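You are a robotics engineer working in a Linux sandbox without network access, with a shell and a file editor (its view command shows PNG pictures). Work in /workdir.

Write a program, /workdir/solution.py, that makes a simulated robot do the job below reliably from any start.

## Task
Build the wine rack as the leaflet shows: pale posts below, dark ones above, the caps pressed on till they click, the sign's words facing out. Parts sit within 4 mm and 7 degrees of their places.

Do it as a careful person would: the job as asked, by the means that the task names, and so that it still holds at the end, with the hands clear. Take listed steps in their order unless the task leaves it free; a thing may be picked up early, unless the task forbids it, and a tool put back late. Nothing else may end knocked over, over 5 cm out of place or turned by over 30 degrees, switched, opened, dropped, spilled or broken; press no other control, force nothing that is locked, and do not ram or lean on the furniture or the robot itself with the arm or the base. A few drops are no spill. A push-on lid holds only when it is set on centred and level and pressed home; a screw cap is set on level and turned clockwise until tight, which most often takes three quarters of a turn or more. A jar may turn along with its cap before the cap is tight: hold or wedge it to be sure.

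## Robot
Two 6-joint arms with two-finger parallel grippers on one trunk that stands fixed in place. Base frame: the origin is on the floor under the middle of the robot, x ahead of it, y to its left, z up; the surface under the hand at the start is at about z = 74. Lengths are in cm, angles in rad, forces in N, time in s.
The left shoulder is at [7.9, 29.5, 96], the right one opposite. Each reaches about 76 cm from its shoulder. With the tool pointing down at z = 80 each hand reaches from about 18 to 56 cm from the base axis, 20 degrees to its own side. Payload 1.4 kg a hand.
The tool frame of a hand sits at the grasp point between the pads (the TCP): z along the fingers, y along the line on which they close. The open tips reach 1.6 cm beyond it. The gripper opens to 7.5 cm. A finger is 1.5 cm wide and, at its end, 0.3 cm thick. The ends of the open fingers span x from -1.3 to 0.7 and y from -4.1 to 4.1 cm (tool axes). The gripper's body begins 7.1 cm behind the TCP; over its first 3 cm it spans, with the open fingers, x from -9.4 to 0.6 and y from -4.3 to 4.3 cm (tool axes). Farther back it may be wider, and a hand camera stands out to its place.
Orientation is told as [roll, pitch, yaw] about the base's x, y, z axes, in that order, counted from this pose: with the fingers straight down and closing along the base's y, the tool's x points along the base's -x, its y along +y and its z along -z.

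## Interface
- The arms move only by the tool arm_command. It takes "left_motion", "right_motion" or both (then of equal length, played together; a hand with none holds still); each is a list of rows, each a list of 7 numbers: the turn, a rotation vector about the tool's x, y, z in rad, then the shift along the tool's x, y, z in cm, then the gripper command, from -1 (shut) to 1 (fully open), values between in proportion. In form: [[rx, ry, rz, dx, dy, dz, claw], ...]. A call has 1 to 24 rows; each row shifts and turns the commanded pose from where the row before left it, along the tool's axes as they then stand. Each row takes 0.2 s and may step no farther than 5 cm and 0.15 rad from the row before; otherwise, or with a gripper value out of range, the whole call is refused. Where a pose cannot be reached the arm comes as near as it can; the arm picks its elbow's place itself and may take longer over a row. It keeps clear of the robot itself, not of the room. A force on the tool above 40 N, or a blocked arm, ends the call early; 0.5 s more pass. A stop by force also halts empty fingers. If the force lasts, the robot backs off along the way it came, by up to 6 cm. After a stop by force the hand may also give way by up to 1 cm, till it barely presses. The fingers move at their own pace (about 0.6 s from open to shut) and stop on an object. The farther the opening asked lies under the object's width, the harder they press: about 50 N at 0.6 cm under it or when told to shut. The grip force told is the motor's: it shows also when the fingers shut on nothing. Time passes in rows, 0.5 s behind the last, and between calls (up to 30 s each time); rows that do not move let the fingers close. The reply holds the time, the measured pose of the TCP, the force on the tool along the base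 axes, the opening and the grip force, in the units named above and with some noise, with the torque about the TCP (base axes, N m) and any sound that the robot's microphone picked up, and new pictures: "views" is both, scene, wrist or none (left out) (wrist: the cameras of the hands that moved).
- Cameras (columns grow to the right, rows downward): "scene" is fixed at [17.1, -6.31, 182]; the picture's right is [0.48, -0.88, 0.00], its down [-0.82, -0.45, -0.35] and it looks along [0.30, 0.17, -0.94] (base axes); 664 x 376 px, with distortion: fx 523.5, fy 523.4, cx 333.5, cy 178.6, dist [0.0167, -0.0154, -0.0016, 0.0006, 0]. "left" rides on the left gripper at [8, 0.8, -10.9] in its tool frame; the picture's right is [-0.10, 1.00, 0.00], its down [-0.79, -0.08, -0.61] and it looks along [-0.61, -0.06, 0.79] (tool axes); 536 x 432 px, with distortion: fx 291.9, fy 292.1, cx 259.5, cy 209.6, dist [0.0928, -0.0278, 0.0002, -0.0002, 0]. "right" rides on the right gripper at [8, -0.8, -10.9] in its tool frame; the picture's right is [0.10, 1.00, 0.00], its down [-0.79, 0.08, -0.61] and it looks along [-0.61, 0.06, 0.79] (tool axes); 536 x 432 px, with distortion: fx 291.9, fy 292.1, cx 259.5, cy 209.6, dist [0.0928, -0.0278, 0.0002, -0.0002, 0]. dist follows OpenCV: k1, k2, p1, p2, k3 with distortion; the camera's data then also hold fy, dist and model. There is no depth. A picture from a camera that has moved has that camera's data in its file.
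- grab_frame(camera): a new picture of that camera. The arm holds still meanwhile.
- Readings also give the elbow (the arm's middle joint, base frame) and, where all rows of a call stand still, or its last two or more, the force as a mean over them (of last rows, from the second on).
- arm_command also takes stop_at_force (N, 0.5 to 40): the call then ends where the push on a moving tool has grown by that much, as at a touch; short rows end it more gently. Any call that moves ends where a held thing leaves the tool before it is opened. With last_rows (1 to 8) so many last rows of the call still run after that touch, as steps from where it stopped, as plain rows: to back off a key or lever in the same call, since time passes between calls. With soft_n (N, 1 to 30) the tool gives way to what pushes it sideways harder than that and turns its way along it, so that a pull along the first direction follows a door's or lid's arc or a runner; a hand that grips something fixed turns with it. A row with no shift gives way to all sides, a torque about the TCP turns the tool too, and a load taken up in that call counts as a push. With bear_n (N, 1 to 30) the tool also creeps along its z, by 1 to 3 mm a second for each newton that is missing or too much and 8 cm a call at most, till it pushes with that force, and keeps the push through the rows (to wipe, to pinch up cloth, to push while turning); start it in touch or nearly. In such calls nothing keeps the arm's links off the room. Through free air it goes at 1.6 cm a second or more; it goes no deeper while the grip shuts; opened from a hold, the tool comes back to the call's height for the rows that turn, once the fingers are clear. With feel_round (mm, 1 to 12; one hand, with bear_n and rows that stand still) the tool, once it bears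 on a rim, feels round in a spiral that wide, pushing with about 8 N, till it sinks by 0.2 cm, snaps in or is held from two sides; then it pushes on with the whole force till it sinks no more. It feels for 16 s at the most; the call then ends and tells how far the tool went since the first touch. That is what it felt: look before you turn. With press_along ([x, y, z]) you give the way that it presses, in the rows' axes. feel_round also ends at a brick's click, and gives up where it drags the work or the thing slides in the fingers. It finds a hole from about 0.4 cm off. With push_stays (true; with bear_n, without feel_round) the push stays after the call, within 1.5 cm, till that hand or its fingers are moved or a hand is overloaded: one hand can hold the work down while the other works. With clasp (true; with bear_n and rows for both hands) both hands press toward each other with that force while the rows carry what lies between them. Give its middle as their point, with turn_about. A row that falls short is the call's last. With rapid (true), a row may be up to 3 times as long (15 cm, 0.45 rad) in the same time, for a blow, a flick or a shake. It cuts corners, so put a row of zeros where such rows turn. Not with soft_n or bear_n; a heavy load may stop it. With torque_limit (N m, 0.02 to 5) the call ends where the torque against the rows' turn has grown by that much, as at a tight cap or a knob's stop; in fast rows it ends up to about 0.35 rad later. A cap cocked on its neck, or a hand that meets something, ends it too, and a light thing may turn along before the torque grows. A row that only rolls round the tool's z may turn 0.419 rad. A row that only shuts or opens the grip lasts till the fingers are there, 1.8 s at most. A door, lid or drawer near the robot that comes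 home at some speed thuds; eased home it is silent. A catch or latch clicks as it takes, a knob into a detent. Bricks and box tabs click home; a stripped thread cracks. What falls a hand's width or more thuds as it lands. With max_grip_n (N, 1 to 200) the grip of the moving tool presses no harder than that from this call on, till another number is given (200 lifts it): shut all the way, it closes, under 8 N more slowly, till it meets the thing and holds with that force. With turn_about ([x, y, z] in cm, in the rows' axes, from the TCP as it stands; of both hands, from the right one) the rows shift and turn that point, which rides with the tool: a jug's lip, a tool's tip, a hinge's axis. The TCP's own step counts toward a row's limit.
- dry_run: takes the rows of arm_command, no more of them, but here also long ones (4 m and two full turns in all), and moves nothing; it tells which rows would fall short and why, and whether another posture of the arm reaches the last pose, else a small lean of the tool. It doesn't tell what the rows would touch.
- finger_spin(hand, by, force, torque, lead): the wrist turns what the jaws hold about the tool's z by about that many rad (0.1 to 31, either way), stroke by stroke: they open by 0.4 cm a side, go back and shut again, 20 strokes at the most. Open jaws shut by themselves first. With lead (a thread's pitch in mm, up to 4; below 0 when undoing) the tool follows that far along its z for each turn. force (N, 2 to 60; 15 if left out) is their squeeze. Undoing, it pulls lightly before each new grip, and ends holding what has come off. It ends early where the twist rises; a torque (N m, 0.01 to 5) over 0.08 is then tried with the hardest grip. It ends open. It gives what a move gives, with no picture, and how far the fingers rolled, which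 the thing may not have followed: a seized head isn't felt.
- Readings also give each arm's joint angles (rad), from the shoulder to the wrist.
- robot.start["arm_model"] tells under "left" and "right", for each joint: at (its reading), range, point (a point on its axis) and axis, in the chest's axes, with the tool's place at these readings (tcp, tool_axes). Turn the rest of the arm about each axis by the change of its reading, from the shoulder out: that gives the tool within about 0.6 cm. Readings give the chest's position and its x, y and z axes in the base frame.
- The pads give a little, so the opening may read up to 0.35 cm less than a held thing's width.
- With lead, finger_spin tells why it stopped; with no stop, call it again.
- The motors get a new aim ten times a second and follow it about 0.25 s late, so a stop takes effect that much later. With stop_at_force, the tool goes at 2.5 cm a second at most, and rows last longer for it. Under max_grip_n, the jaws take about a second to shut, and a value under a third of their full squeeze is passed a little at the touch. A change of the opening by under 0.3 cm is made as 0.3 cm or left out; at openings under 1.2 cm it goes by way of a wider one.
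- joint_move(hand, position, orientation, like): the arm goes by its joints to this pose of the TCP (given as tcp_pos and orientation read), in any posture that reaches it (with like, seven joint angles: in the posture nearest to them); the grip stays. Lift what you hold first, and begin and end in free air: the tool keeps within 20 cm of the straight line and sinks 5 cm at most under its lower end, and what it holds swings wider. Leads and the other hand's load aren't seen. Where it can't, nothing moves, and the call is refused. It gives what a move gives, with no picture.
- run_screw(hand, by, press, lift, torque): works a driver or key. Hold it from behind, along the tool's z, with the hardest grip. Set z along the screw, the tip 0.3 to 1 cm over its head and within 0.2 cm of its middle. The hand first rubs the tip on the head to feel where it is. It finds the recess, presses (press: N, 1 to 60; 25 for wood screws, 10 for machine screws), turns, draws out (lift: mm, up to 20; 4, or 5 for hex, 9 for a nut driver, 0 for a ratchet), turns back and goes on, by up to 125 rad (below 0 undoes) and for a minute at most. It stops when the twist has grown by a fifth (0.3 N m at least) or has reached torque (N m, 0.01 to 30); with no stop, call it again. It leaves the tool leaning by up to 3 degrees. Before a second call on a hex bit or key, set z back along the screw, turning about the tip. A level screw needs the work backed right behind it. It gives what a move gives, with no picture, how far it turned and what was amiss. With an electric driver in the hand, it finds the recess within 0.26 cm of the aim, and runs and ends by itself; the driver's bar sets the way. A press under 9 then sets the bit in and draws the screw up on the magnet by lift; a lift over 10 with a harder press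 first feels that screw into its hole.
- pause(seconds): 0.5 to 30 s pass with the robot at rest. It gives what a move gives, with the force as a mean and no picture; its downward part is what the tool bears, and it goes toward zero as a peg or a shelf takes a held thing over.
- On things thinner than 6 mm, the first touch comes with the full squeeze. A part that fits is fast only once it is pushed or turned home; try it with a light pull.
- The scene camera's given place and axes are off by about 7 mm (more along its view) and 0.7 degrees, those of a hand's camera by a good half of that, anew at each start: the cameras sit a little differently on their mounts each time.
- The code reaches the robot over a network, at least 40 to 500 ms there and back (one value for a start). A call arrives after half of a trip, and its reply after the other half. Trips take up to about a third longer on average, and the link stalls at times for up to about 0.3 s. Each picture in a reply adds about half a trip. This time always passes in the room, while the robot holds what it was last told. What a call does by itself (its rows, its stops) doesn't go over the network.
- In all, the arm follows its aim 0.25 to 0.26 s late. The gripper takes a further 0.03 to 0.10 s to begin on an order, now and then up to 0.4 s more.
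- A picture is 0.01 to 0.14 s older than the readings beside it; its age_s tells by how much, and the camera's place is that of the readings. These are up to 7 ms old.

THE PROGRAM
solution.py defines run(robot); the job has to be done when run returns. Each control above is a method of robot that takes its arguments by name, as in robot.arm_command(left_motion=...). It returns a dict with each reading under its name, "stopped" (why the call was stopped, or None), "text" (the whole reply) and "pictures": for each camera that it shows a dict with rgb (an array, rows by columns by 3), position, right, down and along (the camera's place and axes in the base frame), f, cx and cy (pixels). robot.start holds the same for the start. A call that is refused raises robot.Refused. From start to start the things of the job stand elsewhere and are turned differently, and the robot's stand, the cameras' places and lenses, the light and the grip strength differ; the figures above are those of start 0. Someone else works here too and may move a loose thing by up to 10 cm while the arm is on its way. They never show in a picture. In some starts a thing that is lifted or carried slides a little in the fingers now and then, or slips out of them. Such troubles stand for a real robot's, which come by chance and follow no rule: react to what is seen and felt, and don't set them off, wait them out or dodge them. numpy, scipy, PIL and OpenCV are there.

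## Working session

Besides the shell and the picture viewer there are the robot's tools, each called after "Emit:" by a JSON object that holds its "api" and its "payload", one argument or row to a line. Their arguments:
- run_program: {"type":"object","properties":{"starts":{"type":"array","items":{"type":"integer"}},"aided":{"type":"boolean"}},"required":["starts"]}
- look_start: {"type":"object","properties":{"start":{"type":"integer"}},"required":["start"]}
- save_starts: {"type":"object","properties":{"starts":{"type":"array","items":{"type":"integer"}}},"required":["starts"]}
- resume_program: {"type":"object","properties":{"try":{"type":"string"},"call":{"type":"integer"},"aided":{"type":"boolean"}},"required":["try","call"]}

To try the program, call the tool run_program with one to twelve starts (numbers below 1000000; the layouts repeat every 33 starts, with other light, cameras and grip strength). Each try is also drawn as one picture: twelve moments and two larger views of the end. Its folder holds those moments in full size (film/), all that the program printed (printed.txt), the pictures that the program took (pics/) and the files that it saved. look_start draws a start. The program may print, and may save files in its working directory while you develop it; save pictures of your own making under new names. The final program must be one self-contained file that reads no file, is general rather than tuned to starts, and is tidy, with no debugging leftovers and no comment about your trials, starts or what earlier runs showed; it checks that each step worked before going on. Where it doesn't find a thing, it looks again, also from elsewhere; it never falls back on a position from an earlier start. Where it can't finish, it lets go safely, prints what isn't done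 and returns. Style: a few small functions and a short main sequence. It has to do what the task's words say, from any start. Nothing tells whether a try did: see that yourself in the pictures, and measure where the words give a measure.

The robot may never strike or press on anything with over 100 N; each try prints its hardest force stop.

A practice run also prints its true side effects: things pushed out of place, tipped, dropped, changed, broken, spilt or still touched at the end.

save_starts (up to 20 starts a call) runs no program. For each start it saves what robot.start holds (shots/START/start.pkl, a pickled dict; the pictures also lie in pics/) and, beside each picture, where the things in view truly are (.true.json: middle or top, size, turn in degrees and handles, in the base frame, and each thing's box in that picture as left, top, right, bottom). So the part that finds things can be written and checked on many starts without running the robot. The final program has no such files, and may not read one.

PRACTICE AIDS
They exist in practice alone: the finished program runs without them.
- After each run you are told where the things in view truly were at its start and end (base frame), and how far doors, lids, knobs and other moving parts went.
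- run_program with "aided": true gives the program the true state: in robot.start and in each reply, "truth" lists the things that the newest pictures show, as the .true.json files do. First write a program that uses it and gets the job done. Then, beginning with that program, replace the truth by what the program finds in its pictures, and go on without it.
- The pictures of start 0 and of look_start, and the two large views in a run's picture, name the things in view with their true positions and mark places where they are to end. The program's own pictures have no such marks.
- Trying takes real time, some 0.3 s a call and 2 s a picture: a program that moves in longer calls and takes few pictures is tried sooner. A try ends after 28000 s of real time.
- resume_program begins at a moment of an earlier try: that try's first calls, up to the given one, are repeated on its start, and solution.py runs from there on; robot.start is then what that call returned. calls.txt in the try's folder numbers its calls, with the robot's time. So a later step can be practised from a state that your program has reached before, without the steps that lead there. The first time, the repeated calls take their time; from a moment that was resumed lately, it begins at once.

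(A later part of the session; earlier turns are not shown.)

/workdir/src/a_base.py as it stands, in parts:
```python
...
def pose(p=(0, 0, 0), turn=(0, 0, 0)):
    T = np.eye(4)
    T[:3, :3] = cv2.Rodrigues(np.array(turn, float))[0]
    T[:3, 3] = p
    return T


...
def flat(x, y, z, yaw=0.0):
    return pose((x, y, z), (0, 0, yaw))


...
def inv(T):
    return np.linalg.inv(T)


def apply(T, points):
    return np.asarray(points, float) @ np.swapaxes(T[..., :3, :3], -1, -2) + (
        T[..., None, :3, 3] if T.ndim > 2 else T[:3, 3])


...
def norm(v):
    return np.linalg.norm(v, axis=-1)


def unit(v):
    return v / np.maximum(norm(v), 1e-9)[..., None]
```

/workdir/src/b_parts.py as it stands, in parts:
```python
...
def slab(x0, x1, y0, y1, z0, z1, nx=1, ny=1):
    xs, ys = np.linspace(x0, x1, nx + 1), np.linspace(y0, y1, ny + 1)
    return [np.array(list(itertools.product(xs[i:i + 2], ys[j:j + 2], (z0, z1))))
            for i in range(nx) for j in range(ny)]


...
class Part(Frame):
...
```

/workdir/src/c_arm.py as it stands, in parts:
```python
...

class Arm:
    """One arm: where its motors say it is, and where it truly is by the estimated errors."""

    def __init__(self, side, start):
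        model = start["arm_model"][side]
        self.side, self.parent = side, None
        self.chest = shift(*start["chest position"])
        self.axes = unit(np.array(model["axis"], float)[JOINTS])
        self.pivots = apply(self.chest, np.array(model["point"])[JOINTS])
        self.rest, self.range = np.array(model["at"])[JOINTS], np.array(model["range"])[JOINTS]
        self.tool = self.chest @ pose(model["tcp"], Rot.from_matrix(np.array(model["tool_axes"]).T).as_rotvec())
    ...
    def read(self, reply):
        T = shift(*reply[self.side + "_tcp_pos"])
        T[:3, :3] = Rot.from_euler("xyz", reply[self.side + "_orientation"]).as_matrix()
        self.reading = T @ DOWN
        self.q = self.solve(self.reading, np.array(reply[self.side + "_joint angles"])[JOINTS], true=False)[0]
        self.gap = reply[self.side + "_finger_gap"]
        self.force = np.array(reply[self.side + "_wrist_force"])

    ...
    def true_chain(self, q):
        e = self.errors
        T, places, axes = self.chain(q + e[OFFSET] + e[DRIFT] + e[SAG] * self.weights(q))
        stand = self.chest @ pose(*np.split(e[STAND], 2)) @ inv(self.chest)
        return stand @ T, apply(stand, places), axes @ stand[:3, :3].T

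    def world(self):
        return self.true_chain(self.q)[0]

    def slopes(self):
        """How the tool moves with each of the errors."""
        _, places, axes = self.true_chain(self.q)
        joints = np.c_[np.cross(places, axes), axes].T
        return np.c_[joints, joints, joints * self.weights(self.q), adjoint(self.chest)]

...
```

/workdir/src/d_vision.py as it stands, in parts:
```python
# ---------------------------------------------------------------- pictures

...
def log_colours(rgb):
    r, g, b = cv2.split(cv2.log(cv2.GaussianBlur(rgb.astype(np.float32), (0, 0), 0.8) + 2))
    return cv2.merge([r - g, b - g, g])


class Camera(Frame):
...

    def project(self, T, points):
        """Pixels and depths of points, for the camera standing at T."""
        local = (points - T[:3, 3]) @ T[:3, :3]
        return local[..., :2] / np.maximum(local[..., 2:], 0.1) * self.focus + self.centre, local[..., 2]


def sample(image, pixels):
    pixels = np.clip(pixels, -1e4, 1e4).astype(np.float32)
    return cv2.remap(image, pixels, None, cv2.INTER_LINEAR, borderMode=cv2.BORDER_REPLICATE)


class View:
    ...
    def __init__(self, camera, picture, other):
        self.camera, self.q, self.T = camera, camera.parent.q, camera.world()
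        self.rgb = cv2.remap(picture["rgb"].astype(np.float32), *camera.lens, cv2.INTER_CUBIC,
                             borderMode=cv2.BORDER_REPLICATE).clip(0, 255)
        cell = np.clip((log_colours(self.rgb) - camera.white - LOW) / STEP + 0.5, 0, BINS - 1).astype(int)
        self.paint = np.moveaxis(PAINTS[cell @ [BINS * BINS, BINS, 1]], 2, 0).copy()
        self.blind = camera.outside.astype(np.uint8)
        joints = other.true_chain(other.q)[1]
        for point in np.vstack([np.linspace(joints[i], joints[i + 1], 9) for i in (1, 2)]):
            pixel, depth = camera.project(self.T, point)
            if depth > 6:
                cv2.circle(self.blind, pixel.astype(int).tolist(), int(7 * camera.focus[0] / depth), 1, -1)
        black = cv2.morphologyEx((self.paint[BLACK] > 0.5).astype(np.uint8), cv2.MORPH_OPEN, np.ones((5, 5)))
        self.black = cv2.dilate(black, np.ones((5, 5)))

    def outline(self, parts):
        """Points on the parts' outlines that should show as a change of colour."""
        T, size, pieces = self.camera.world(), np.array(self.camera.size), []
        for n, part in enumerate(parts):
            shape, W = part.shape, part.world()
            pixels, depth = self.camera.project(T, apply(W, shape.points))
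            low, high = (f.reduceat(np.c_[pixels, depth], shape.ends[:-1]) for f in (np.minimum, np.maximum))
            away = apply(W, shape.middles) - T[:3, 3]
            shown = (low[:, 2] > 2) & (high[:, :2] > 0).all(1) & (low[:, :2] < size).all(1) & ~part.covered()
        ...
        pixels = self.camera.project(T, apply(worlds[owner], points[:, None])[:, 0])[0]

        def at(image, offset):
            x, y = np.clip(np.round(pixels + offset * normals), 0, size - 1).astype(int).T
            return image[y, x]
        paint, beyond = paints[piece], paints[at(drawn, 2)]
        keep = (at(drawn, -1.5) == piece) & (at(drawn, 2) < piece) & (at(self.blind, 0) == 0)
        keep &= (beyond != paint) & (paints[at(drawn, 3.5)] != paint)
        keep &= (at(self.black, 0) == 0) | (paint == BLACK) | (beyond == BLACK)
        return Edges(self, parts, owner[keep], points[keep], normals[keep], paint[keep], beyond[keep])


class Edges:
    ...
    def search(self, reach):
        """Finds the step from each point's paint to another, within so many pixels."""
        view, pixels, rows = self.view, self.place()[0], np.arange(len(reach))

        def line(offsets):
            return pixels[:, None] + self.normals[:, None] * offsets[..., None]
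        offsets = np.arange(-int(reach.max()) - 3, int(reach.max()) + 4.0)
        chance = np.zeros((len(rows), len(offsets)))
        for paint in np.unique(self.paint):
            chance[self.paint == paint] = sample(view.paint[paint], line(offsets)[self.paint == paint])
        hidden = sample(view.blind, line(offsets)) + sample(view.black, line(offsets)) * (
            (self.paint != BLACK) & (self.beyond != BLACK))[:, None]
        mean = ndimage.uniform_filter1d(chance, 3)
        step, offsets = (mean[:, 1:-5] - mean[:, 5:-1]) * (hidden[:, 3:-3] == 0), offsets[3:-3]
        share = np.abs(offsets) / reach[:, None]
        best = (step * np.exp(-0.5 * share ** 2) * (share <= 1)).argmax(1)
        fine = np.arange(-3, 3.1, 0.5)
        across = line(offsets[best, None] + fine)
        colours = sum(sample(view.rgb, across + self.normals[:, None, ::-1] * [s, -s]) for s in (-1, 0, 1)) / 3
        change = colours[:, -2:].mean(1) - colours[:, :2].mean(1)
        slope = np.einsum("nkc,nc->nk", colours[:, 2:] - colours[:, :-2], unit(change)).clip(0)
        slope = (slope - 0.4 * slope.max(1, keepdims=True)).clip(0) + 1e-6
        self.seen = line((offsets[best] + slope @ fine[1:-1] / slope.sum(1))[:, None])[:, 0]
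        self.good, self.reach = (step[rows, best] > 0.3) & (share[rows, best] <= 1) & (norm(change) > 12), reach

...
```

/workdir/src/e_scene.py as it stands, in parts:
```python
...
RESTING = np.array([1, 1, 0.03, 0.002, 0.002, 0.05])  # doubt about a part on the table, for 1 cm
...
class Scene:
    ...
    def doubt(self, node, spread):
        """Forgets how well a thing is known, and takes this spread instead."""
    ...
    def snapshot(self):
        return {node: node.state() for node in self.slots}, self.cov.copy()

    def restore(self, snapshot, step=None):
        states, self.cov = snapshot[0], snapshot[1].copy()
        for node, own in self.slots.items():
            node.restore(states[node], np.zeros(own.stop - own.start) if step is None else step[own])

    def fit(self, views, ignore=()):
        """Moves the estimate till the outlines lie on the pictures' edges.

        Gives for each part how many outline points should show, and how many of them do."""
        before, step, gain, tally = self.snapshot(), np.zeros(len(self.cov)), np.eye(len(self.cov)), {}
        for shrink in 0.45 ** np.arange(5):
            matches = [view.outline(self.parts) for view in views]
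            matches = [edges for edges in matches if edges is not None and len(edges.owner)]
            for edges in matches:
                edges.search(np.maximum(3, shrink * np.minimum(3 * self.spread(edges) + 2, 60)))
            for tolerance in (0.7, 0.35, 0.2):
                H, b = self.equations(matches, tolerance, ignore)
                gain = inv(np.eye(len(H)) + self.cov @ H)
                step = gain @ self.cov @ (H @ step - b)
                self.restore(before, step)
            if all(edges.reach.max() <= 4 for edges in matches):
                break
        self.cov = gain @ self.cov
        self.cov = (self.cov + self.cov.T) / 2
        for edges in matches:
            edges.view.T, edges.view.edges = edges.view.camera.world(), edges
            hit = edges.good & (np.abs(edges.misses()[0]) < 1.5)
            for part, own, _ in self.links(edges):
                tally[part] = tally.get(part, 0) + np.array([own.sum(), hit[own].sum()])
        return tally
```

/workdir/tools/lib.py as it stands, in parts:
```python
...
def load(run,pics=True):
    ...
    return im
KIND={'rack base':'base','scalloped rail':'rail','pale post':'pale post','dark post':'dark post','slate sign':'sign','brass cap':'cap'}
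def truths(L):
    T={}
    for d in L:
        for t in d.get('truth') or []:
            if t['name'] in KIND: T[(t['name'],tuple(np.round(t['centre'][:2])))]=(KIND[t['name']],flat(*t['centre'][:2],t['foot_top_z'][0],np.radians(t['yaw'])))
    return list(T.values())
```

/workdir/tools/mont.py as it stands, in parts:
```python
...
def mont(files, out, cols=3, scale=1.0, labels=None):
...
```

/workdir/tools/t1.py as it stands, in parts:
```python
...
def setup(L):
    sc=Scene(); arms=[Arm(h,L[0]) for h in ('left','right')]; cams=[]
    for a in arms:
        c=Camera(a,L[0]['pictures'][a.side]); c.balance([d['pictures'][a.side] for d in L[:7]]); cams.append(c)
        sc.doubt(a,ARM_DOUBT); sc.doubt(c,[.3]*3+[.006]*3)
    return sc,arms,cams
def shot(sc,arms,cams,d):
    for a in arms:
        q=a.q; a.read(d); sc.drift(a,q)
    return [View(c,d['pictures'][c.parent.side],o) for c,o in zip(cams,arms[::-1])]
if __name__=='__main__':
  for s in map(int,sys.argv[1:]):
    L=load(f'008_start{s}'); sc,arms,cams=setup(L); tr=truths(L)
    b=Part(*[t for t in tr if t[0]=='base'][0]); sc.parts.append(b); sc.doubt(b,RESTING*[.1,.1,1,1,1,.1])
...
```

View /workdir/view/a.png

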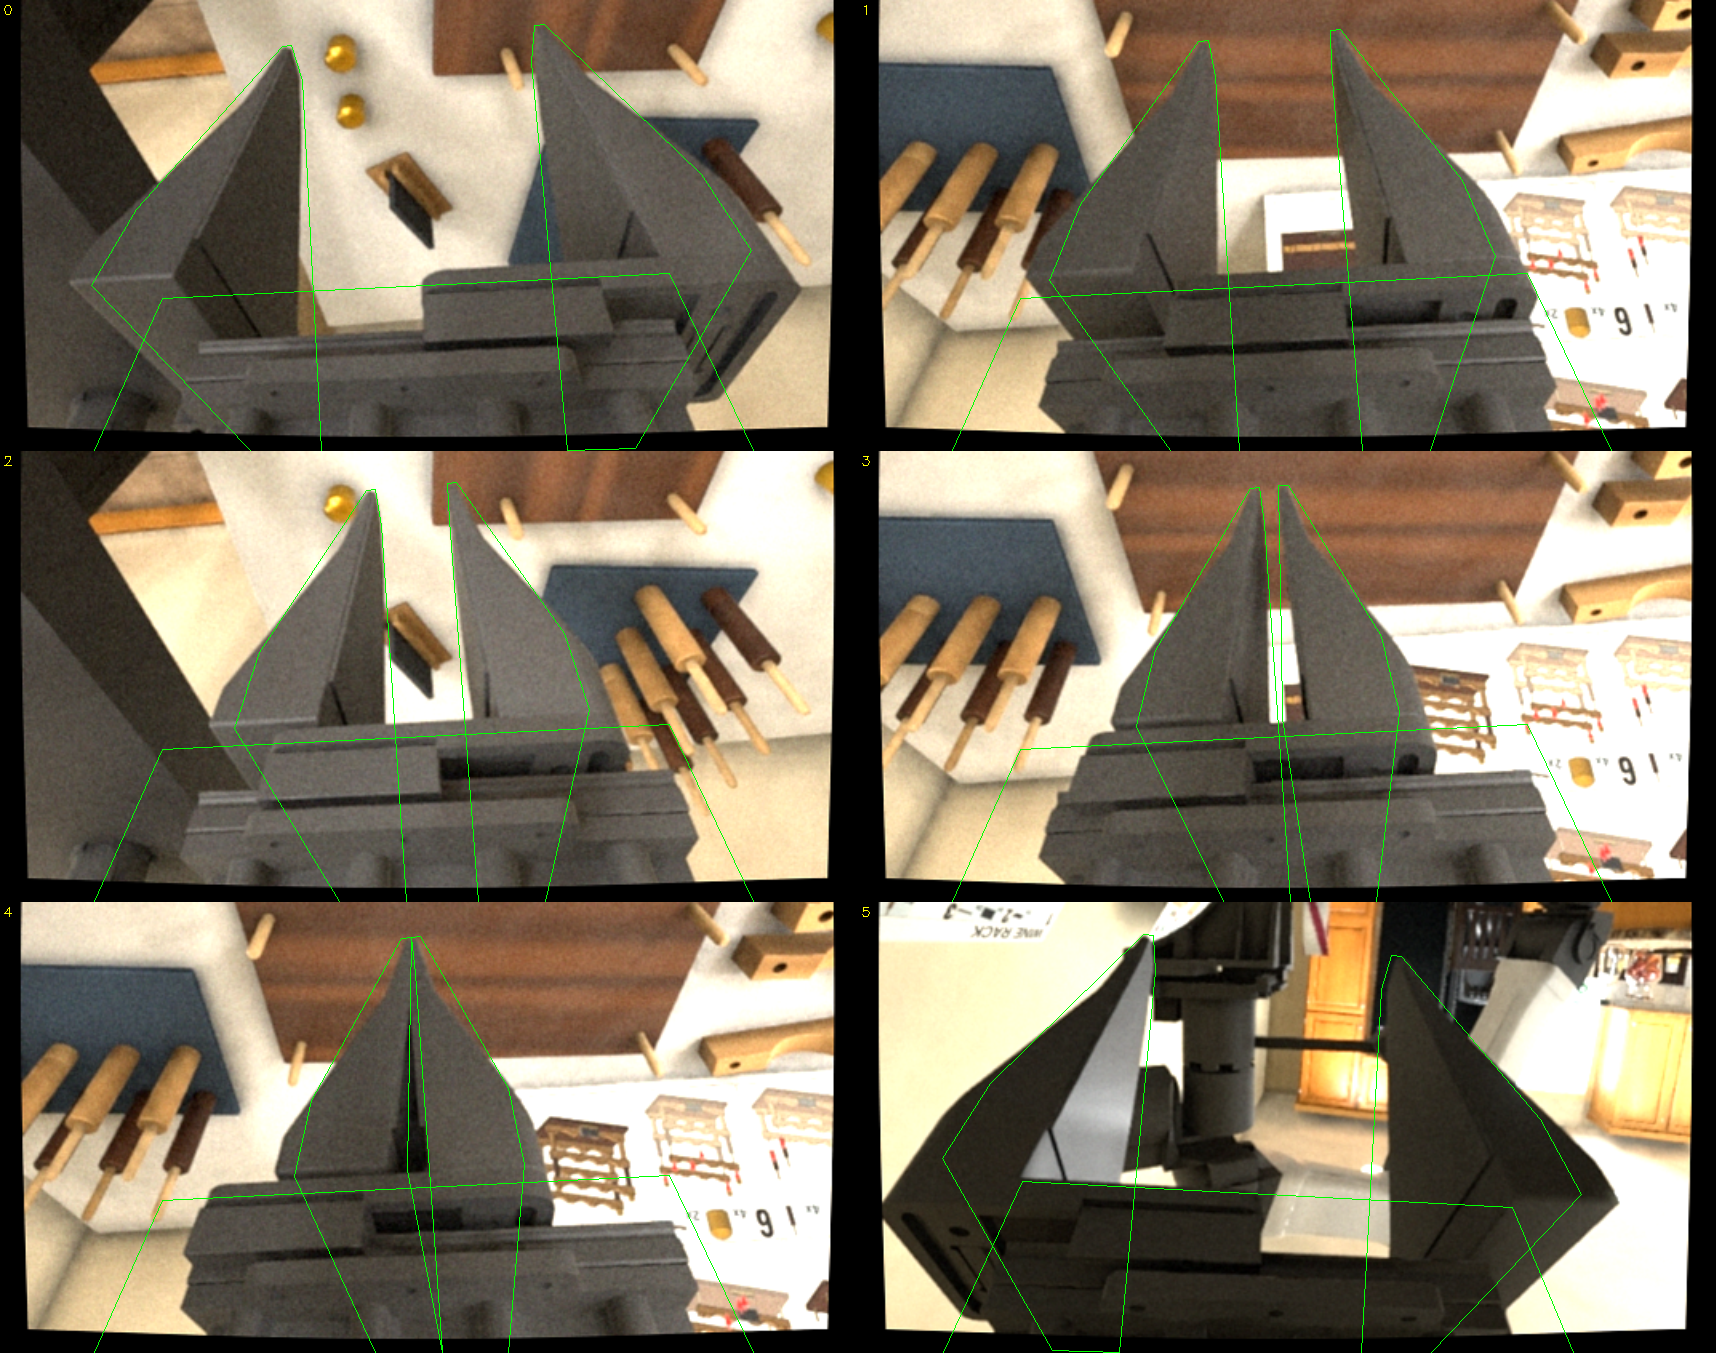

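```bash
cd /workdir && python3 - <<'E'
p='/workdir/src/d_vision.py'; s=open(p).read()
old=s[s.index("        self.blind = camera.outside"):s.index("    def outline(self, parts):")]
new='''        self.blind = camera.outside.astype(np.uint8)
        for arm in (camera.parent, other):
            for piece in gripper_pieces(arm.gap):
                pixels, depth = camera.project(self.T, apply(arm.world(), piece))
                if depth.min() > 1:
                    cv2.fillConvexPoly(self.blind, cv2.convexHull(pixels.astype(np.int32)), 1)
        for point, radius in zip(*other.spheres(other.q, limbs_only=True)):
            pixel, depth = camera.project(self.T, point)
            if depth > radius + 1:
                cv2.circle(self.blind, pixel.astype(int).tolist(), int(1.2 * radius * camera.focus[0] / depth), 1, -1)
        self.blind = cv2.dilate(self.blind, np.ones((7, 7)))

'''
s=s.replace(old,new)
s=s.replace('''        keep &= (at(self.black, 0) == 0) | (paint == BLACK) | (beyond == BLACK)
''','')
s=s.replace('''        hidden = sample(view.blind, line(offsets)) + sample(view.black, line(offsets)) * (
            (self.paint != BLACK) & (self.beyond != BLACK))[:, None]
''','''        hidden = sample(view.blind, line(offsets))
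''')
s=s.replace('''    def project(self, T, points):''','''    def fingertip(self, pictures):
        """The pixel of the shut fingers' tip: the top of what stays dark in all pictures."""
        green = [cv2.GaussianBlur(cv2.remap(p["rgb"][..., 1], *self.lens, cv2.INTER_LINEAR), (0, 0), 0.7)
                 for p in pictures]
        dark = cv2.connectedComponents((np.max(green, 0) < 0.7 * np.exp(self.white[2])).astype(np.uint8))[1]
        fingers = dark[:, 200:320] == dark[380, 260]
        top = fingers.any(1).argmax()
        return np.array([200 + np.flatnonzero(fingers[top + 2]).mean(), top - 0.5])

    def project(self, T, points):''')
open(p,'w').write(s)
p='/workdir/src/c_arm.py'; s=open(p).read()
s=s.replace('''

class Arm:''','''FINGERTIP = np.array([0.64, 0, 1.6])
FINGER = np.array([(1.6, -0.7, 0.3), (-5.2, -8.2, 2.35), (-7.2, -9.4, 2.7)])  # z, the back edge's x, thickness


def gripper_pieces(gap):
    finger = np.array([(x, y + gap / 2, z) for z, back, thick in FINGER for x in (back, 0.65) for y in (0, thick)])
    return [finger, finger * [1, -1, 1]] + slab(-9.4, 0.6, -4.3, 4.3, -10.1, -6.3)


def finger_spheres():
    """Spheres (x, y, z, radius) that fill a shut finger."""
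    for z in (1.15, 0.2, -1.0, -2.4, -4.0, -5.8):
        back, thick = (np.interp(-z, -FINGER[:, 0], FINGER[:, i]) for i in (1, 2))
        radius = max(0.45, thick / 2 + 0.1)
        for x in np.linspace(back + radius, 0.65 - radius, int((0.65 - back) / (1.7 * radius)) + 1):
            yield x, thick / 2, z, radius


FINGER_SPHERES = np.array(list(finger_spheres()))
HAND_SPHERES = np.array([(x, y, -8.6, 2.0) for x in (-7.6, -4.4, -1.2) for y in (-2.6, 0, 2.6)]
                        + [(-4.4, 0, -12.5, 3.6), (1, 0, -13, 1), (3.5, 0, -13, 1), (6, 0, -13, 1), (9.1, 0, -12.3, 2.6)])


class Arm:''')
s=s.replace('''    def slopes(self):''','''    def spheres(self, q, gap=None, limbs_only=False):
        """Middles and radii of spheres that fill the arm and the hand."""
        T, places, _ = self.true_chain(q)
        fingers = FINGER_SPHERES + [0, (self.gap if gap is None else gap) / 2, 0, 0]
        hand = HAND_SPHERES[-5:] if limbs_only else np.vstack([fingers, fingers * [1, -1, 1, 1], HAND_SPHERES])
        limbs = [places[..., i, :] * (1 - t) + places[..., i + 1, :] * t for i in (1, 2) for t in np.arange(6) / 6]
        limbs = np.stack(limbs + [places[..., i, :] for i in (3, 4, 5)], -2)
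        return np.concatenate([apply(T, hand[:, :3]), limbs], -2), np.r_[hand[:, 3], [4.5] * 13, 4, 4]

    def slopes(self):''')
open(p,'w').write(s)
p='/workdir/src/e_scene.py'; s=open(p).read()
s=s.replace('''    def fit(self, views, ignore=()):''','''    def measure(self, J, miss, spread):
        """Takes in a measurement that the estimate misses by so much."""
        gain = self.cov @ J.T @ inv(J @ self.cov @ J.T + np.diag(np.square(spread)))
        self.restore(self.snapshot(), -gain @ miss)
        self.cov -= gain @ J @ self.cov

    def measure_mount(self, camera, pixel):
        """Sets a camera's mount by the pixel at which it sees the shut fingers' tip."""
        def tip(step):
            return camera.project(camera.T @ pose(step[:3], step[3:]), FINGERTIP)[0]
        J = np.zeros((2, len(self.cov)))
        J[:, self.slots[camera]] = np.transpose([(tip(e * 1e-3) - tip(-e * 1e-3)) / 2e-3 for e in np.eye(6)])
        if norm(tip(np.zeros(6)) - pixel) < 30:
            self.measure(J, tip(np.zeros(6)) - pixel, [1.0, 1.2])

    def fit(self, views, ignore=()):''')
open(p,'w').write(s)
E
cat > src/f_find.py <<'E'
# ---------------------------------------------------------------- finding parts in a plan of the table

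CELL = 0.4
PLAN = np.stack(np.meshgrid(np.arange(8, 84, CELL), np.arange(-64, 84, CELL), indexing="ij"), -1)


def plan_view(views, paint, height):
    """From -1 to 1: how much the views agree that there is this paint at this height over the table."""
    points = np.dstack([PLAN, np.full(PLAN.shape[:2], TABLE + height)])
    total, weights = 0, 1e-2
    for view in views:
        pixels, depth = view.camera.project(view.T, points)
        weight = (sample(view.blind, pixels) == 0) * (depth > 5) * (35 / norm(points - view.T[:3, 3])) ** 4
        total, weights = total + weight * (2 * sample(view.paint[paint], pixels) - 1), weights + weight
    return (total / weights).astype(np.float32)
E
cat > tools/t2.py <<'E'
from t1 import *
ims=[]; D={}
for s in [0,2,3,4,7,12,13,15,23,29,30,32]:
    L=load(f'008_start{s}'); sc,arms,cams=setup(L); tr=truths(L)
    for c in cams: sc.measure_mount(c,c.fingertip([d['pictures'][c.parent.side] for d in L[1:7]]))
    b=Part(*[t for t in tr if t[0]=='base'][0]); sc.parts.append(b); sc.doubt(b,RESTING*[.1,.1,1,1,1,.1])
    for i in (4,5,1,2,3,6,0):
        V=shot(sc,arms,cams,L[i]); r=[list(sc.fit([v]).values()) for v in V]
    for k,T in tr:
        if k!='base':
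            p=Part(k,T); sc.parts.append(p); sc.doubt(p,RESTING*[.1,.1,1,1,1,.2])
    VV=[]
    for i in range(1,7):
        V=shot(sc,arms,cams,L[i]); r=sc.fit(V); VV+=V
    points=np.dstack([PLAN,np.full(PLAN.shape[:2],TABLE)]); tot=0; W=1e-3
    for v in VV:
        px,d=v.camera.project(v.T,points); w=((sample(v.blind,px)==0)*(d>5)*(35/norm(points-v.T[:3,3]))**6)[...,None]
        wb=np.exp(v.camera.white[2]+np.array([v.camera.white[0],0,v.camera.white[1]]))
        tot=tot+w*sample(v.rgb,px)/wb*170; W=W+w
    im=np.clip(tot/W,0,255).astype(np.uint8)[::-1,::-1,::-1]; im=cv2.resize(im,None,fx=1.6,fy=1.6)
    for x in range(10,84,10): cv2.line(im,(0,int((84-x)*4)),(12,int((84-x)*4)),(0,255,255)); cv2.putText(im,str(x),(12,int((84-x)*4)+4),0,.35,(0,255,255))
    for y in range(-60,84,10): cv2.putText(im,str(y),(int((84-y)*4)-8,300),0,.35,(0,255,255))
    for x in range(10,84,10):
        for y in range(-60,84,10): cv2.circle(im,(int((84-y)*4),int((84-x)*4)),1,(0,255,255),-1)
    cv2.putText(im,f's{s}',(40,25),0,.7,(0,255,255),2); ims.append(im)
    D[s]=dict(views=[(v.camera.parent.side,v.T,v.camera.white) for v in VV],parts=[(p.kind,p.T) for p in sc.parts])
mont(ims,'/workdir/view/a.png',3,1); pickle.dump(D,open('/workdir/view/D.pkl','wb'))
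E
cd tools; time python3 t2.py
```

```text
real	0m38.974s
user	0m51.347s
sys	0m3.547s
```

View /workdir/view/a.png

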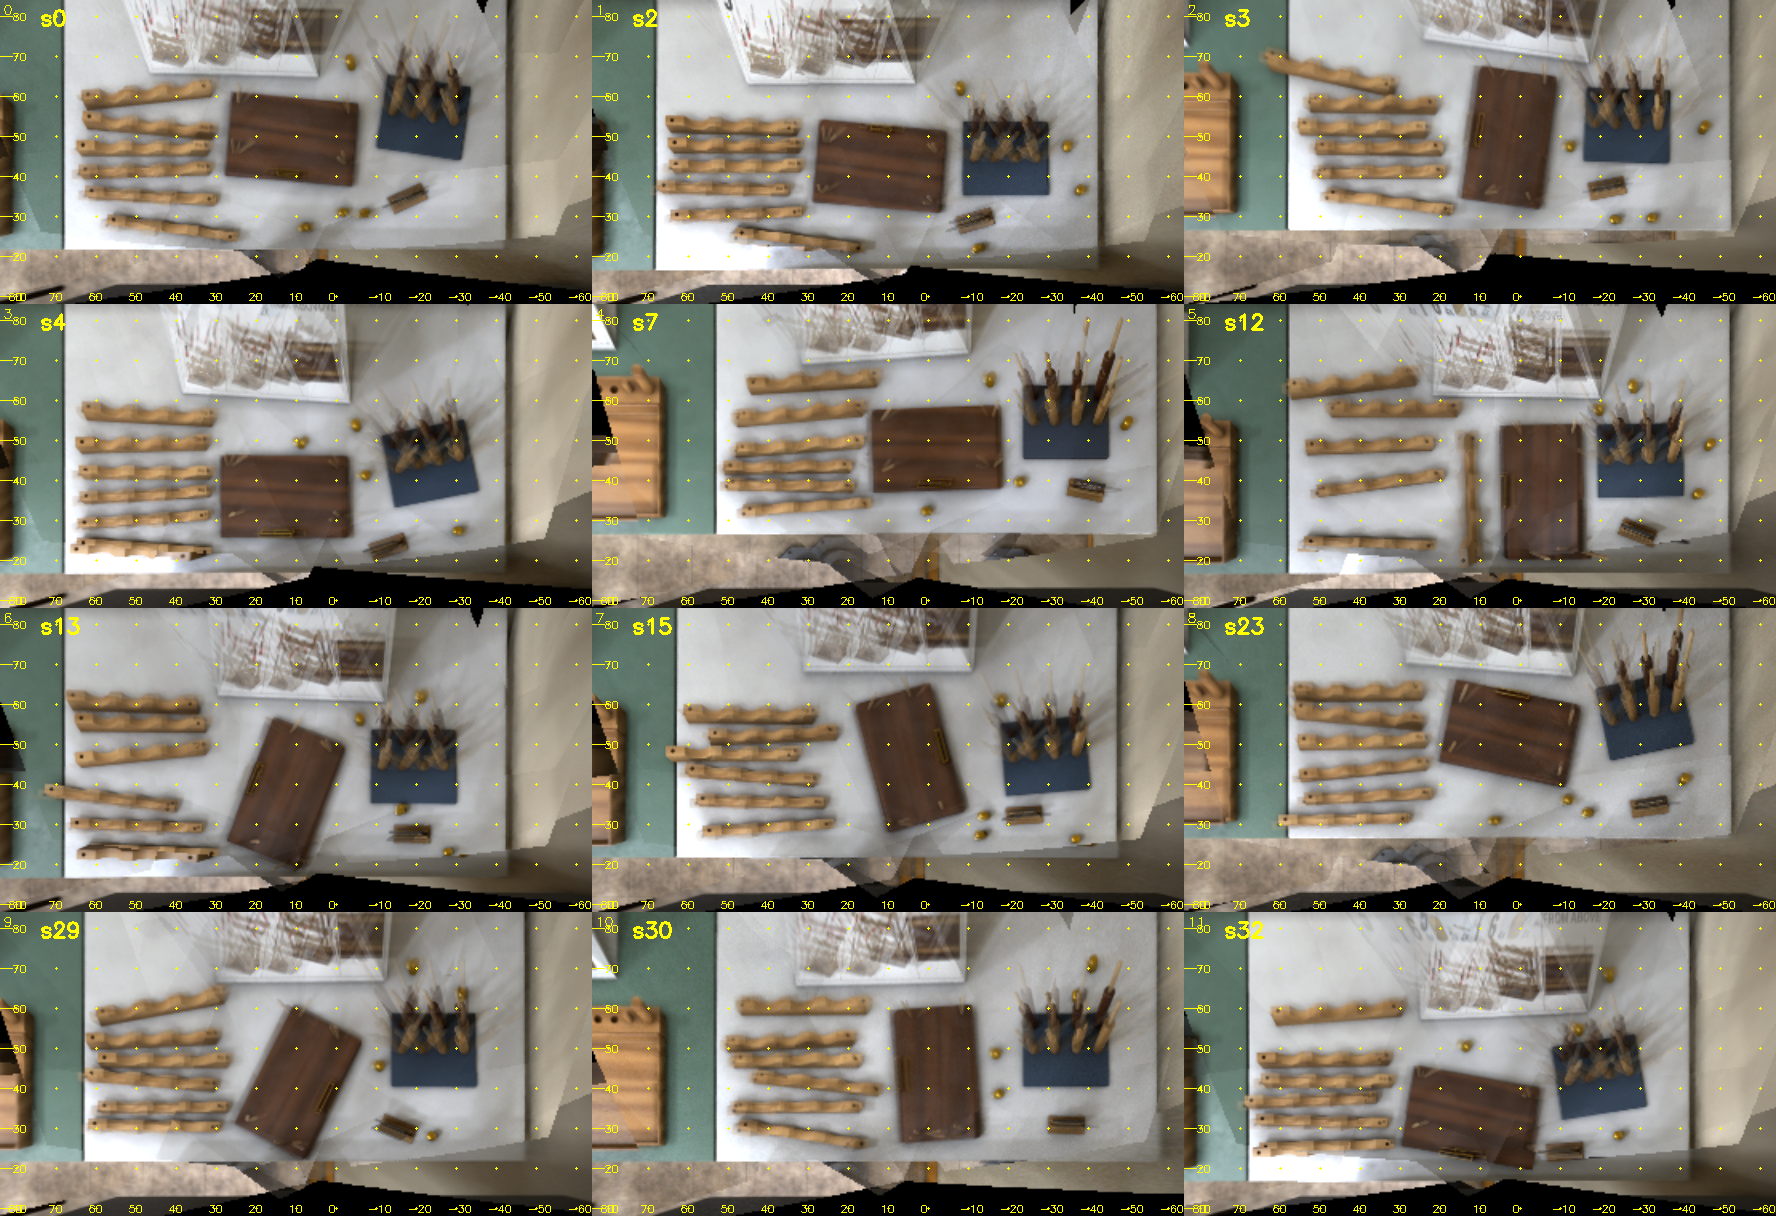

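```bash
cd /workdir && cat >> src/f_find.py <<'E'


# For each kind: its paint, the heights at which that shows, its half length and half width.
LOOKS = {"base": (DARK, [BOARD], 16, 9.85), "mat": (BLUE, [MAT], 10.4, 9), "rail": (WOOD, [0, 1.4], 15.6, 1.1),
         "pale post": (WOOD, [1.5, 3.5, 5.5, 7.5], 0.8, 0.8), "dark post": (DARK, [1.5, 3.5, 5.5, 7.5], 0.8, 0.8),
         "cap": (BRASS, [0.5, 1.6], 0.8, 0.8), "stand": (WOOD, [0.4], 4.5, 2.05), "sign": (BLACK, [2.2, 4.0], 3.2, 0.4)}


def footprint(points, T, half, margin=0.0):
    """How much of each cell lies within a rectangle."""
    local = (points - T[:2, 3]) @ T[:2, :2]
    return np.clip((np.add(half, margin) - np.abs(local)) / CELL + 0.5, 0, 1).prod(-1)


def candidates(views, kind, taken):
    """Places at which the pictures look like a part of this kind, the likeliest first."""
    paint, heights, *half = LOOKS[kind]
    plan = np.mean([plan_view(views, paint, h) for h in heights], 0)
    for part in taken:
        plan -= (plan + 1) * footprint(PLAN, part.world(), LOOKS[part.kind][2:], 0.5)
    reach = np.arange(-int((norm(half) + 2) / CELL), int((norm(half) + 2) / CELL) + 1) * CELL
    cells = np.stack(np.meshgrid(reach, reach, indexing="ij"), -1)
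    yaws, scores = np.arange(0, np.pi, 0.8 / half[0]) if half[0] > 1 else [0.0], []
    for yaw in yaws:
        inner, near, far = (footprint(cells, flat(0, 0, 0, yaw), half, margin) for margin in (0, 0.6, 1.4))
        kernel = 0.6 * inner / inner.sum() - 0.4 * (far - near) / (far - near).sum()
        scores.append(cv2.filter2D(plan, -1, kernel.astype(np.float32), borderType=cv2.BORDER_CONSTANT))
    score, turn = np.max(scores, 0), np.argmax(scores, 0)
    while True:
        best = np.unravel_index(score.argmax(), score.shape)
        T = flat(*PLAN[best], TABLE, yaws[turn[best]])
        yield score[best], T
        score[footprint(PLAN, T, 2 * np.array(half)) > 0] = -1
E
cat > tools/t4.py <<'E'
from t1 import *
D=pickle.load(open('/workdir/view/D.pkl','rb'))
def views(s):
    L=load(f'008_start{s}'); sc,arms,cams=setup(L)
    for c in cams: sc.measure_mount(c,c.fingertip([d['pictures'][c.parent.side] for d in L[1:7]]))
    VV=[]
    for i in range(1,7): VV+=shot(sc,arms,cams,L[i])
    for v,(_,T,_) in zip(VV,D[s]['views']): v.T=T
    return VV,D[s]['parts']
if __name__=='__main__':
  for s in D:
    VV,tr=views(s); taken=[]; print('--',s)
    for kind,n in (('base',1),('mat',1),('rail',6),('pale post',4),('dark post',4),('cap',4),('stand',1),('sign',1)):
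        t=time.time(); C=list(itertools.islice(candidates(VV,kind,[p for p in taken if p.kind not in('mat','stand')]),n+2))
        P=np.array([T[:2,3] for k,T in tr if k==kind.replace('stand','sign')]+[[999,999]])
        print(' ',kind,' '.join(('| ' if i==n else '')+f'{sc:.2f}'+(f'({norm(P-T[:2,3]).min():.1f})' if len(P)>1 and i<n else '') for i,(sc,T) in enumerate(C)),end=';')
        taken+=[Part(kind,T) for _,T in C[:n]]
    print()
E
cd tools; time python3 t4.py
```

```text
-- 0
  base 0.79(0.3) | 0.12 0.06;  mat 0.32 | 0.12 0.08;  rail 0.76(0.6) 0.76(0.3) 0.73(0.5) 0.70(0.4) 0.62(0.8) 0.57(0.5) | 0.20 0.19;  pale post 0.57(0.3) 0.52(0.1) 0.51(0.4) 0.50(0.3) | 0.35 0.34;  dark post 0.65(0.2) 0.65(0.1) 0.54(0.3) 0.37(0.5) | 0.35 0.34;  cap 0.78 0.77 0.73 0.71 | 0.21 0.16;  stand 0.29(0.2) | 0.20 0.18;  sign 0.48(0.4) | 0.42 0.35;
-- 2
  base 0.74(0.3) | 0.10 0.07;  mat 0.35 | 0.12 0.06;  rail 0.78(0.6) 0.78(0.5) 0.73(0.5) 0.68(0.5) 0.68(0.5) 0.64(0.7) | 0.21 0.17;  pale post 0.61(0.2) 0.54(0.2) 0.53(0.2) 0.50(0.2) | 0.37 0.29;  dark post 0.62(0.5) 0.60(0.5) 0.60(0.2) 0.58(0.2) | 0.35 0.33;  cap 0.79 0.76 0.69 0.66 | 0.18 0.17;  stand 0.21(20.9) | 0.16 0.16;  sign 0.40(0.2) | 0.35 0.26;
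-- 3
  base 0.77(0.3) | 0.13 0.09;  mat 0.34 | 0.13 0.10;  rail 0.81(0.3) 0.79(0.3) 0.69(0.5) 0.66(0.6) 0.58(0.9) 0.56(0.5) | 0.36 0.33;  pale post 0.65(0.1) 0.58(0.1) 0.57(0.0) 0.53(0.4) | 0.40 0.38;  dark post 0.65(0.2) 0.57(0.2) 0.54(0.5) 0.36(111.9) | 0.35 0.34;  cap 0.80(8.7) 0.77(0.5) 0.74(26.6) 0.72(25.5) | 0.35 0.20;  stand 0.41(95.9) | 0.40 0.39;  sign 0.39(0.1) | 0.38 0.33;
-- 4
  base 0.66(0.3) | 0.11 0.10;  mat 0.35 | 0.12 0.08;  rail 0.77(0.4) 0.74(0.5) 0.73(0.6) 0.72(0.7) 0.67(0.4) 0.59(0.4) | 0.17 0.17;  pale post 0.62(0.1) 0.54(0.4) 0.51(0.2) 0.50(0.2) | 0.34 0.33;  dark post 0.66(0.1) 0.63(0.3) 0.59(0.2) 0.48(0.3) | 0.32 0.30;  cap 0.75(0.3) 0.75(12.2) 0.75(0.2) 0.66(14.5) | 0.19 0.14;  stand 0.18(23.7) | 0.17 0.17;  sign 0.42(31.6) | 0.36 0.35;
-- 7
  base 0.82(0.2) | 0.06 0.05;  mat 0.14 | 0.08 0.05;  rail 0.79(0.3) 0.77(0.1) 0.76(0.5) 0.73(0.6) 0.63(0.3) 0.54(0.6) | 0.40 0.31;  pale post 0.61(0.0) 0.60(0.0) 0.58(0.4) 0.58(0.1) | 0.46 0.42;  dark post 0.69(0.0) 0.64(0.0) 0.64(0.0) 0.45(2.0) | 0.43 0.43;  cap 0.76 0.74 0.71 0.67 | 0.29 0.21;  stand 0.44(107.9) | 0.43 0.42;  sign 0.53(23.4) | 0.49 0.45;
-- 12
  base 0.64(0.2) | 0.06 0.02;  mat 0.35 | 0.08 0.05;  rail 0.77(0.3) 0.70(0.5) 0.70(0.4) 0.56(0.4) 0.51(0.7) 0.51(0.4) | 0.24 0.24;  pale post 0.62(0.1) 0.61(0.2) 0.59(0.3) 0.56(0.4) | 0.39 0.38;  dark post 0.65(0.2) 0.64(0.3) 0.62(0.2) 0.50(0.2) | 0.40 0.39;  cap 0.77 0.64 0.61 0.56 | 0.22 0.19;  stand 0.37(106.4) | 0.35 0.26;  sign 0.46(0.2) | 0.40 0.34;
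-- 13
  base 0.69(0.3) | 0.10 0.07;  mat 0.29 | 0.12 0.05;  rail 0.74(1.1) 0.72(0.2) 0.71(0.3) 0.62(0.3) 0.51(1.1) 0.48(0.8) | 0.22 0.16;  pale post 0.59(0.1) 0.51(0.1) 0.47(0.1) 0.45(0.1) | 0.40 0.34;  dark post 0.60(0.4) 0.59(0.2) 0.59(0.2) 0.57(0.4) | 0.37 0.36;  cap 0.81(0.4) 0.80(15.2) 0.65(16.3) 0.59(0.2) | 0.19 0.15;  stand 0.19(19.5) | 0.17 0.16;  sign 0.47(0.3) | 0.38 0.35;
-- 15
  base 0.78(0.1) | 0.09 0.04;  mat 0.35 | 0.10 0.05;  rail 0.78(0.5) 0.78(0.5) 0.77(0.2) 0.69(0.5) 0.60(0.7) 0.58(0.6) | 0.23 0.22;  pale post 0.61(0.1) 0.59(0.0) 0.51(0.3) 0.51(0.0) | 0.40 0.34;  dark post 0.66(0.3) 0.63(0.5) 0.57(0.4) 0.47(0.4) | 0.35 0.33;  cap 0.79 0.77 0.72 0.62 | 0.39 0.19;  stand 0.44(105.9) | 0.31 0.30;  sign 0.40(64.2) | 0.40 0.39;
-- 23
  base 0.81(0.5) | 0.08 0.04;  mat 0.35 | 0.10 0.06;  rail 0.77(0.3) 0.77(0.2) 0.74(0.4) 0.72(0.2) 0.59(0.7) 0.53(0.6) | 0.35 0.32;  pale post 0.57(0.1) 0.56(0.5) 0.54(0.3) 0.52(0.1) | 0.46 0.44;  dark post 0.70(0.4) 0.54(0.0) 0.53(0.2) 0.50(1.6) | 0.38 0.34;  cap 0.74 0.72 0.71 0.69 | 0.19 0.18;  stand 0.42(111.8) | 0.40 0.36;  sign 0.45(0.6) | 0.43 0.37;
-- 29
  base 0.76(0.5) | 0.09 0.04;  mat 0.31 | 0.11 0.04;  rail 0.78(0.4) 0.77(1.3) 0.72(0.5) 0.69(0.6) 0.62(0.9) 0.58(0.6) | 0.27 0.23;  pale post 0.61(0.2) 0.52(0.2) 0.52(0.4) 0.49(0.4) | 0.33 0.32;  dark post 0.67(0.2) 0.66(0.2) 0.63(0.2) 0.48(0.2) | 0.38 0.37;  cap 0.73 0.73 0.71 0.31 | 0.19 0.18;  stand 0.46(98.4) | 0.38 0.29;  sign 0.44(0.2) | 0.38 0.38;
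-- 30
  base 0.72(0.1) | 0.09 0.05;  mat 0.32 | 0.11 0.07;  rail 0.80(0.3) 0.75(0.5) 0.74(0.4) 0.70(0.3) 0.60(0.6) 0.59(0.7) | 0.39 0.30;  pale post 0.62(0.2) 0.59(0.2) 0.58(0.4) 0.54(0.2) | 0.42 0.37;  dark post 0.66(0.2) 0.63(0.2) 0.58(0.2) 0.49(0.2) | 0.38 0.32;  cap 0.70(32.1) 0.69(38.7) 0.67(0.2) 0.43(64.0) | 0.30 0.22;  stand 0.42(104.4) | 0.41 0.41;  sign 0.37(94.0) | 0.37 0.37;
-- 32
  base 0.72(0.2) | 0.10 0.06;  mat 0.32 | 0.11 0.09;  rail 0.77(0.6) 0.75(0.1) 0.73(0.8) 0.70(0.4) 0.69(0.6) 0.61(0.6) | 0.19 0.16;  pale post 0.59(0.0) 0.52(0.4) 0.50(0.1) 0.49(0.1) | 0.35 0.34;  dark post 0.63(0.3) 0.59(0.3) 0.58(0.1) 0.57(0.1) | 0.26 0.24;  cap 0.71(27.6) 0.67(0.1) 0.66(15.7) 0.65(28.3) | 0.27 0.18;  stand 0.18(24.4) | 0.15 0.15;  sign 0.39(0.3) | 0.33 0.32;
real	0m44.935s
user	0m44.843s
sys	0m0.598s
```

```bash
cd /workdir && cat > tools/t5.py <<'E'
from t4 import *
EDGE={0:(22,-42),2:(17,-42),3:(27,-52),4:(17,-42),7:(27,-57),12:(17,-52),13:(17,-42),15:(22,-47),23:(27,-52),29:(22,-47),30:(22,-57),32:(17,-42)}
S={}
for s in D:
    VV,tr=views(s); parts=[Part(k,T) for k,T in tr if k!='cap']
    pale=np.array([T[:3,3] for k,T in tr if k=='pale post']); dark=np.array([T[:3,3] for k,T in tr if k=='dark post'])
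    d=unit((dark.mean(0)-pale.mean(0))[:2]); parts.append(Part('mat',flat(*pale.mean(0)[:2],74,np.arctan2(d[1],d[0])-np.pi/2)))
    T=[T for k,T in tr if k=='sign'][0].copy(); T[2,3]=74; parts.append(Part('stand',T))
    parts+=[Part('cap',T) for _,T in itertools.islice(candidates(VV,'cap',parts[:1]),4)]
    for v in VV:
        P=[]
        for p in parts:
            px,dep=v.camera.project(v.T,apply(p.T,p.shape.points)); away=apply(p.T,p.shape.middles)-v.T[:3,3]
            for i in range(len(away)):
                sl=slice(*p.shape.ends[i:i+2])
                if dep[sl].min()<2: continue
                name=p.kind+str(p.shape.paints[i])
                if 'post' in p.kind and i>=3 or p.kind=='base' and p.shape.paints[i]==WOOD: name='dowel'
                if p.shape.level[i]: name='hole'
                if name=='pale post0': name='rail0'
                P.append((norm(away[i])+p.shape.behind[i],name,px[sl]))
        names=sorted({p[1] for p in P}); im=np.zeros((432,536),np.uint8)
        for _,n,px in sorted(P,key=lambda t:-t[0]): cv2.fillConvexPoly(im,cv2.convexHull(np.round(px).astype(np.int32)),names.index(n)+1)
        F=log_colours(v.rgb)-v.camera.white
        yy,xx=np.mgrid[:432,:536]; ray=np.dstack([(xx-v.camera.centre[0])/292,(yy-v.camera.centre[1])/292,np.ones(xx.shape)])@v.T[:3,:3].T
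        G=v.T[:3,3]+ray*((74-v.T[2,3])/np.minimum(ray[...,2:],-1e-3)); ex,ey=EDGE[s]; free=cv2.dilate(im,np.ones((7,7)))==0
        M={n:cv2.erode((im==i+1).astype(np.uint8),np.ones((3,3)))>0 for i,n in enumerate(names)}
        M['table']=free&(G[...,0]>ex+2)&(G[...,0]<ex+38)&(G[...,1]>ey+2)&(G[...,1]<ey+108)
        M['floor']=free&(G[...,0]<ex-2)&(G[...,0]>8)&(G[...,1]>ey+2)&(G[...,1]<ey+108)
        M['wall']=free&(G[...,0]>ex+2)&(G[...,0]<ex+60)&(G[...,1]<ey-6)&(G[...,1]>ey-40)
        M['green']=free&(G[...,0]>ex+2)&(G[...,0]<ex+38)&(G[...,1]>ey+113)&(G[...,1]<ey+120)
        for n,m in M.items():
            x=F[m&(v.blind==0)]; S.setdefault(n,[]).append(x[np.random.permutation(len(x))[:300]])
        m=cv2.erode(v.blind*~v.camera.outside,np.ones((15,15)))>0; m[:200]=0; x=F[m]; S.setdefault('gripper',[]).append(x[np.random.permutation(len(x))[:300]])
S={n:np.vstack(x) for n,x in S.items()}; pickle.dump(S,open('/workdir/view/S.pkl','wb'))
ims=[]
for n,x in S.items():
    print(n,len(x),np.median(x,0),(np.percentile(x,84,0)-np.percentile(x,16,0))/2)
    a=np.histogram2d(x[:,1],x[:,0],[100,100],[[-2.2,.8],[-.8,1]])[0]; b=np.histogram2d(x[:,2],x[:,0],[100,100],[[-3,1],[-.8,1]])[0]
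    im=np.hstack([cv2.applyColorMap((255*(h/h.max())**.4).astype(np.uint8)[::-1],cv2.COLORMAP_JET) for h in (a,b)]); im=cv2.resize(im,None,fx=2,fy=2,interpolation=0)
    cv2.line(im,(89,0),(89,200),(255,255,255)); cv2.line(im,(0,53),(200,53),(255,255,255)); cv2.line(im,(289,0),(289,200),(255,255,255)); cv2.line(im,(200,50),(400,50),(255,255,255))
    cv2.putText(im,n,(30,190),0,.6,(255,255,255),1); ims.append(im)
mont(ims,'/workdir/view/a.png',4,1)
E
cd tools; time python3 t5.py
```

```text
base1 38216 [ 0.32 -0.24 -1.09] [0.07 0.1  0.22]
base2 14416 [ 0.44 -1.1  -1.44] [0.22 0.33 0.63]
cap2 28178 [ 0.26 -1.14 -0.59] [0.07 0.5  0.22]
dark post1 22510 [ 0.4  -0.3  -1.62] [0.11 0.12 0.37]
dowel 35345 [ 0.16 -0.28 -0.32] [0.03 0.06 0.29]
hole 22967 [ 0.41 -0.77 -1.59] [0.2  0.36 0.77]
mat3 28589 [-0.18  0.19 -1.12] [0.03 0.03 0.22]
rail0 42600 [ 0.24 -0.39 -0.44] [0.04 0.09 0.32]
sign4 12055 [ 0.03 -0.04 -1.13] [0.09 0.12 0.51]
stand0 14332 [ 0.25 -0.41 -0.8 ] [0.05 0.13 0.33]
table 43200 [-0.    0.    0.01] [0.01 0.02 0.17]
floor 18806 [ 0.09 -0.12 -0.21] [0.04 0.07 0.59]
wall 20588 [ 0.06 -0.13 -0.12] [0.01 0.02 0.12]
green 19497 [-0.19 -0.05 -0.16] [0.03 0.05 0.2 ]
gripper 43200 [ 0.01  0.01 -1.05] [0.04 0.08 0.39]
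real	0m19.770s
user	0m17.673s
sys	0m0.768s
```

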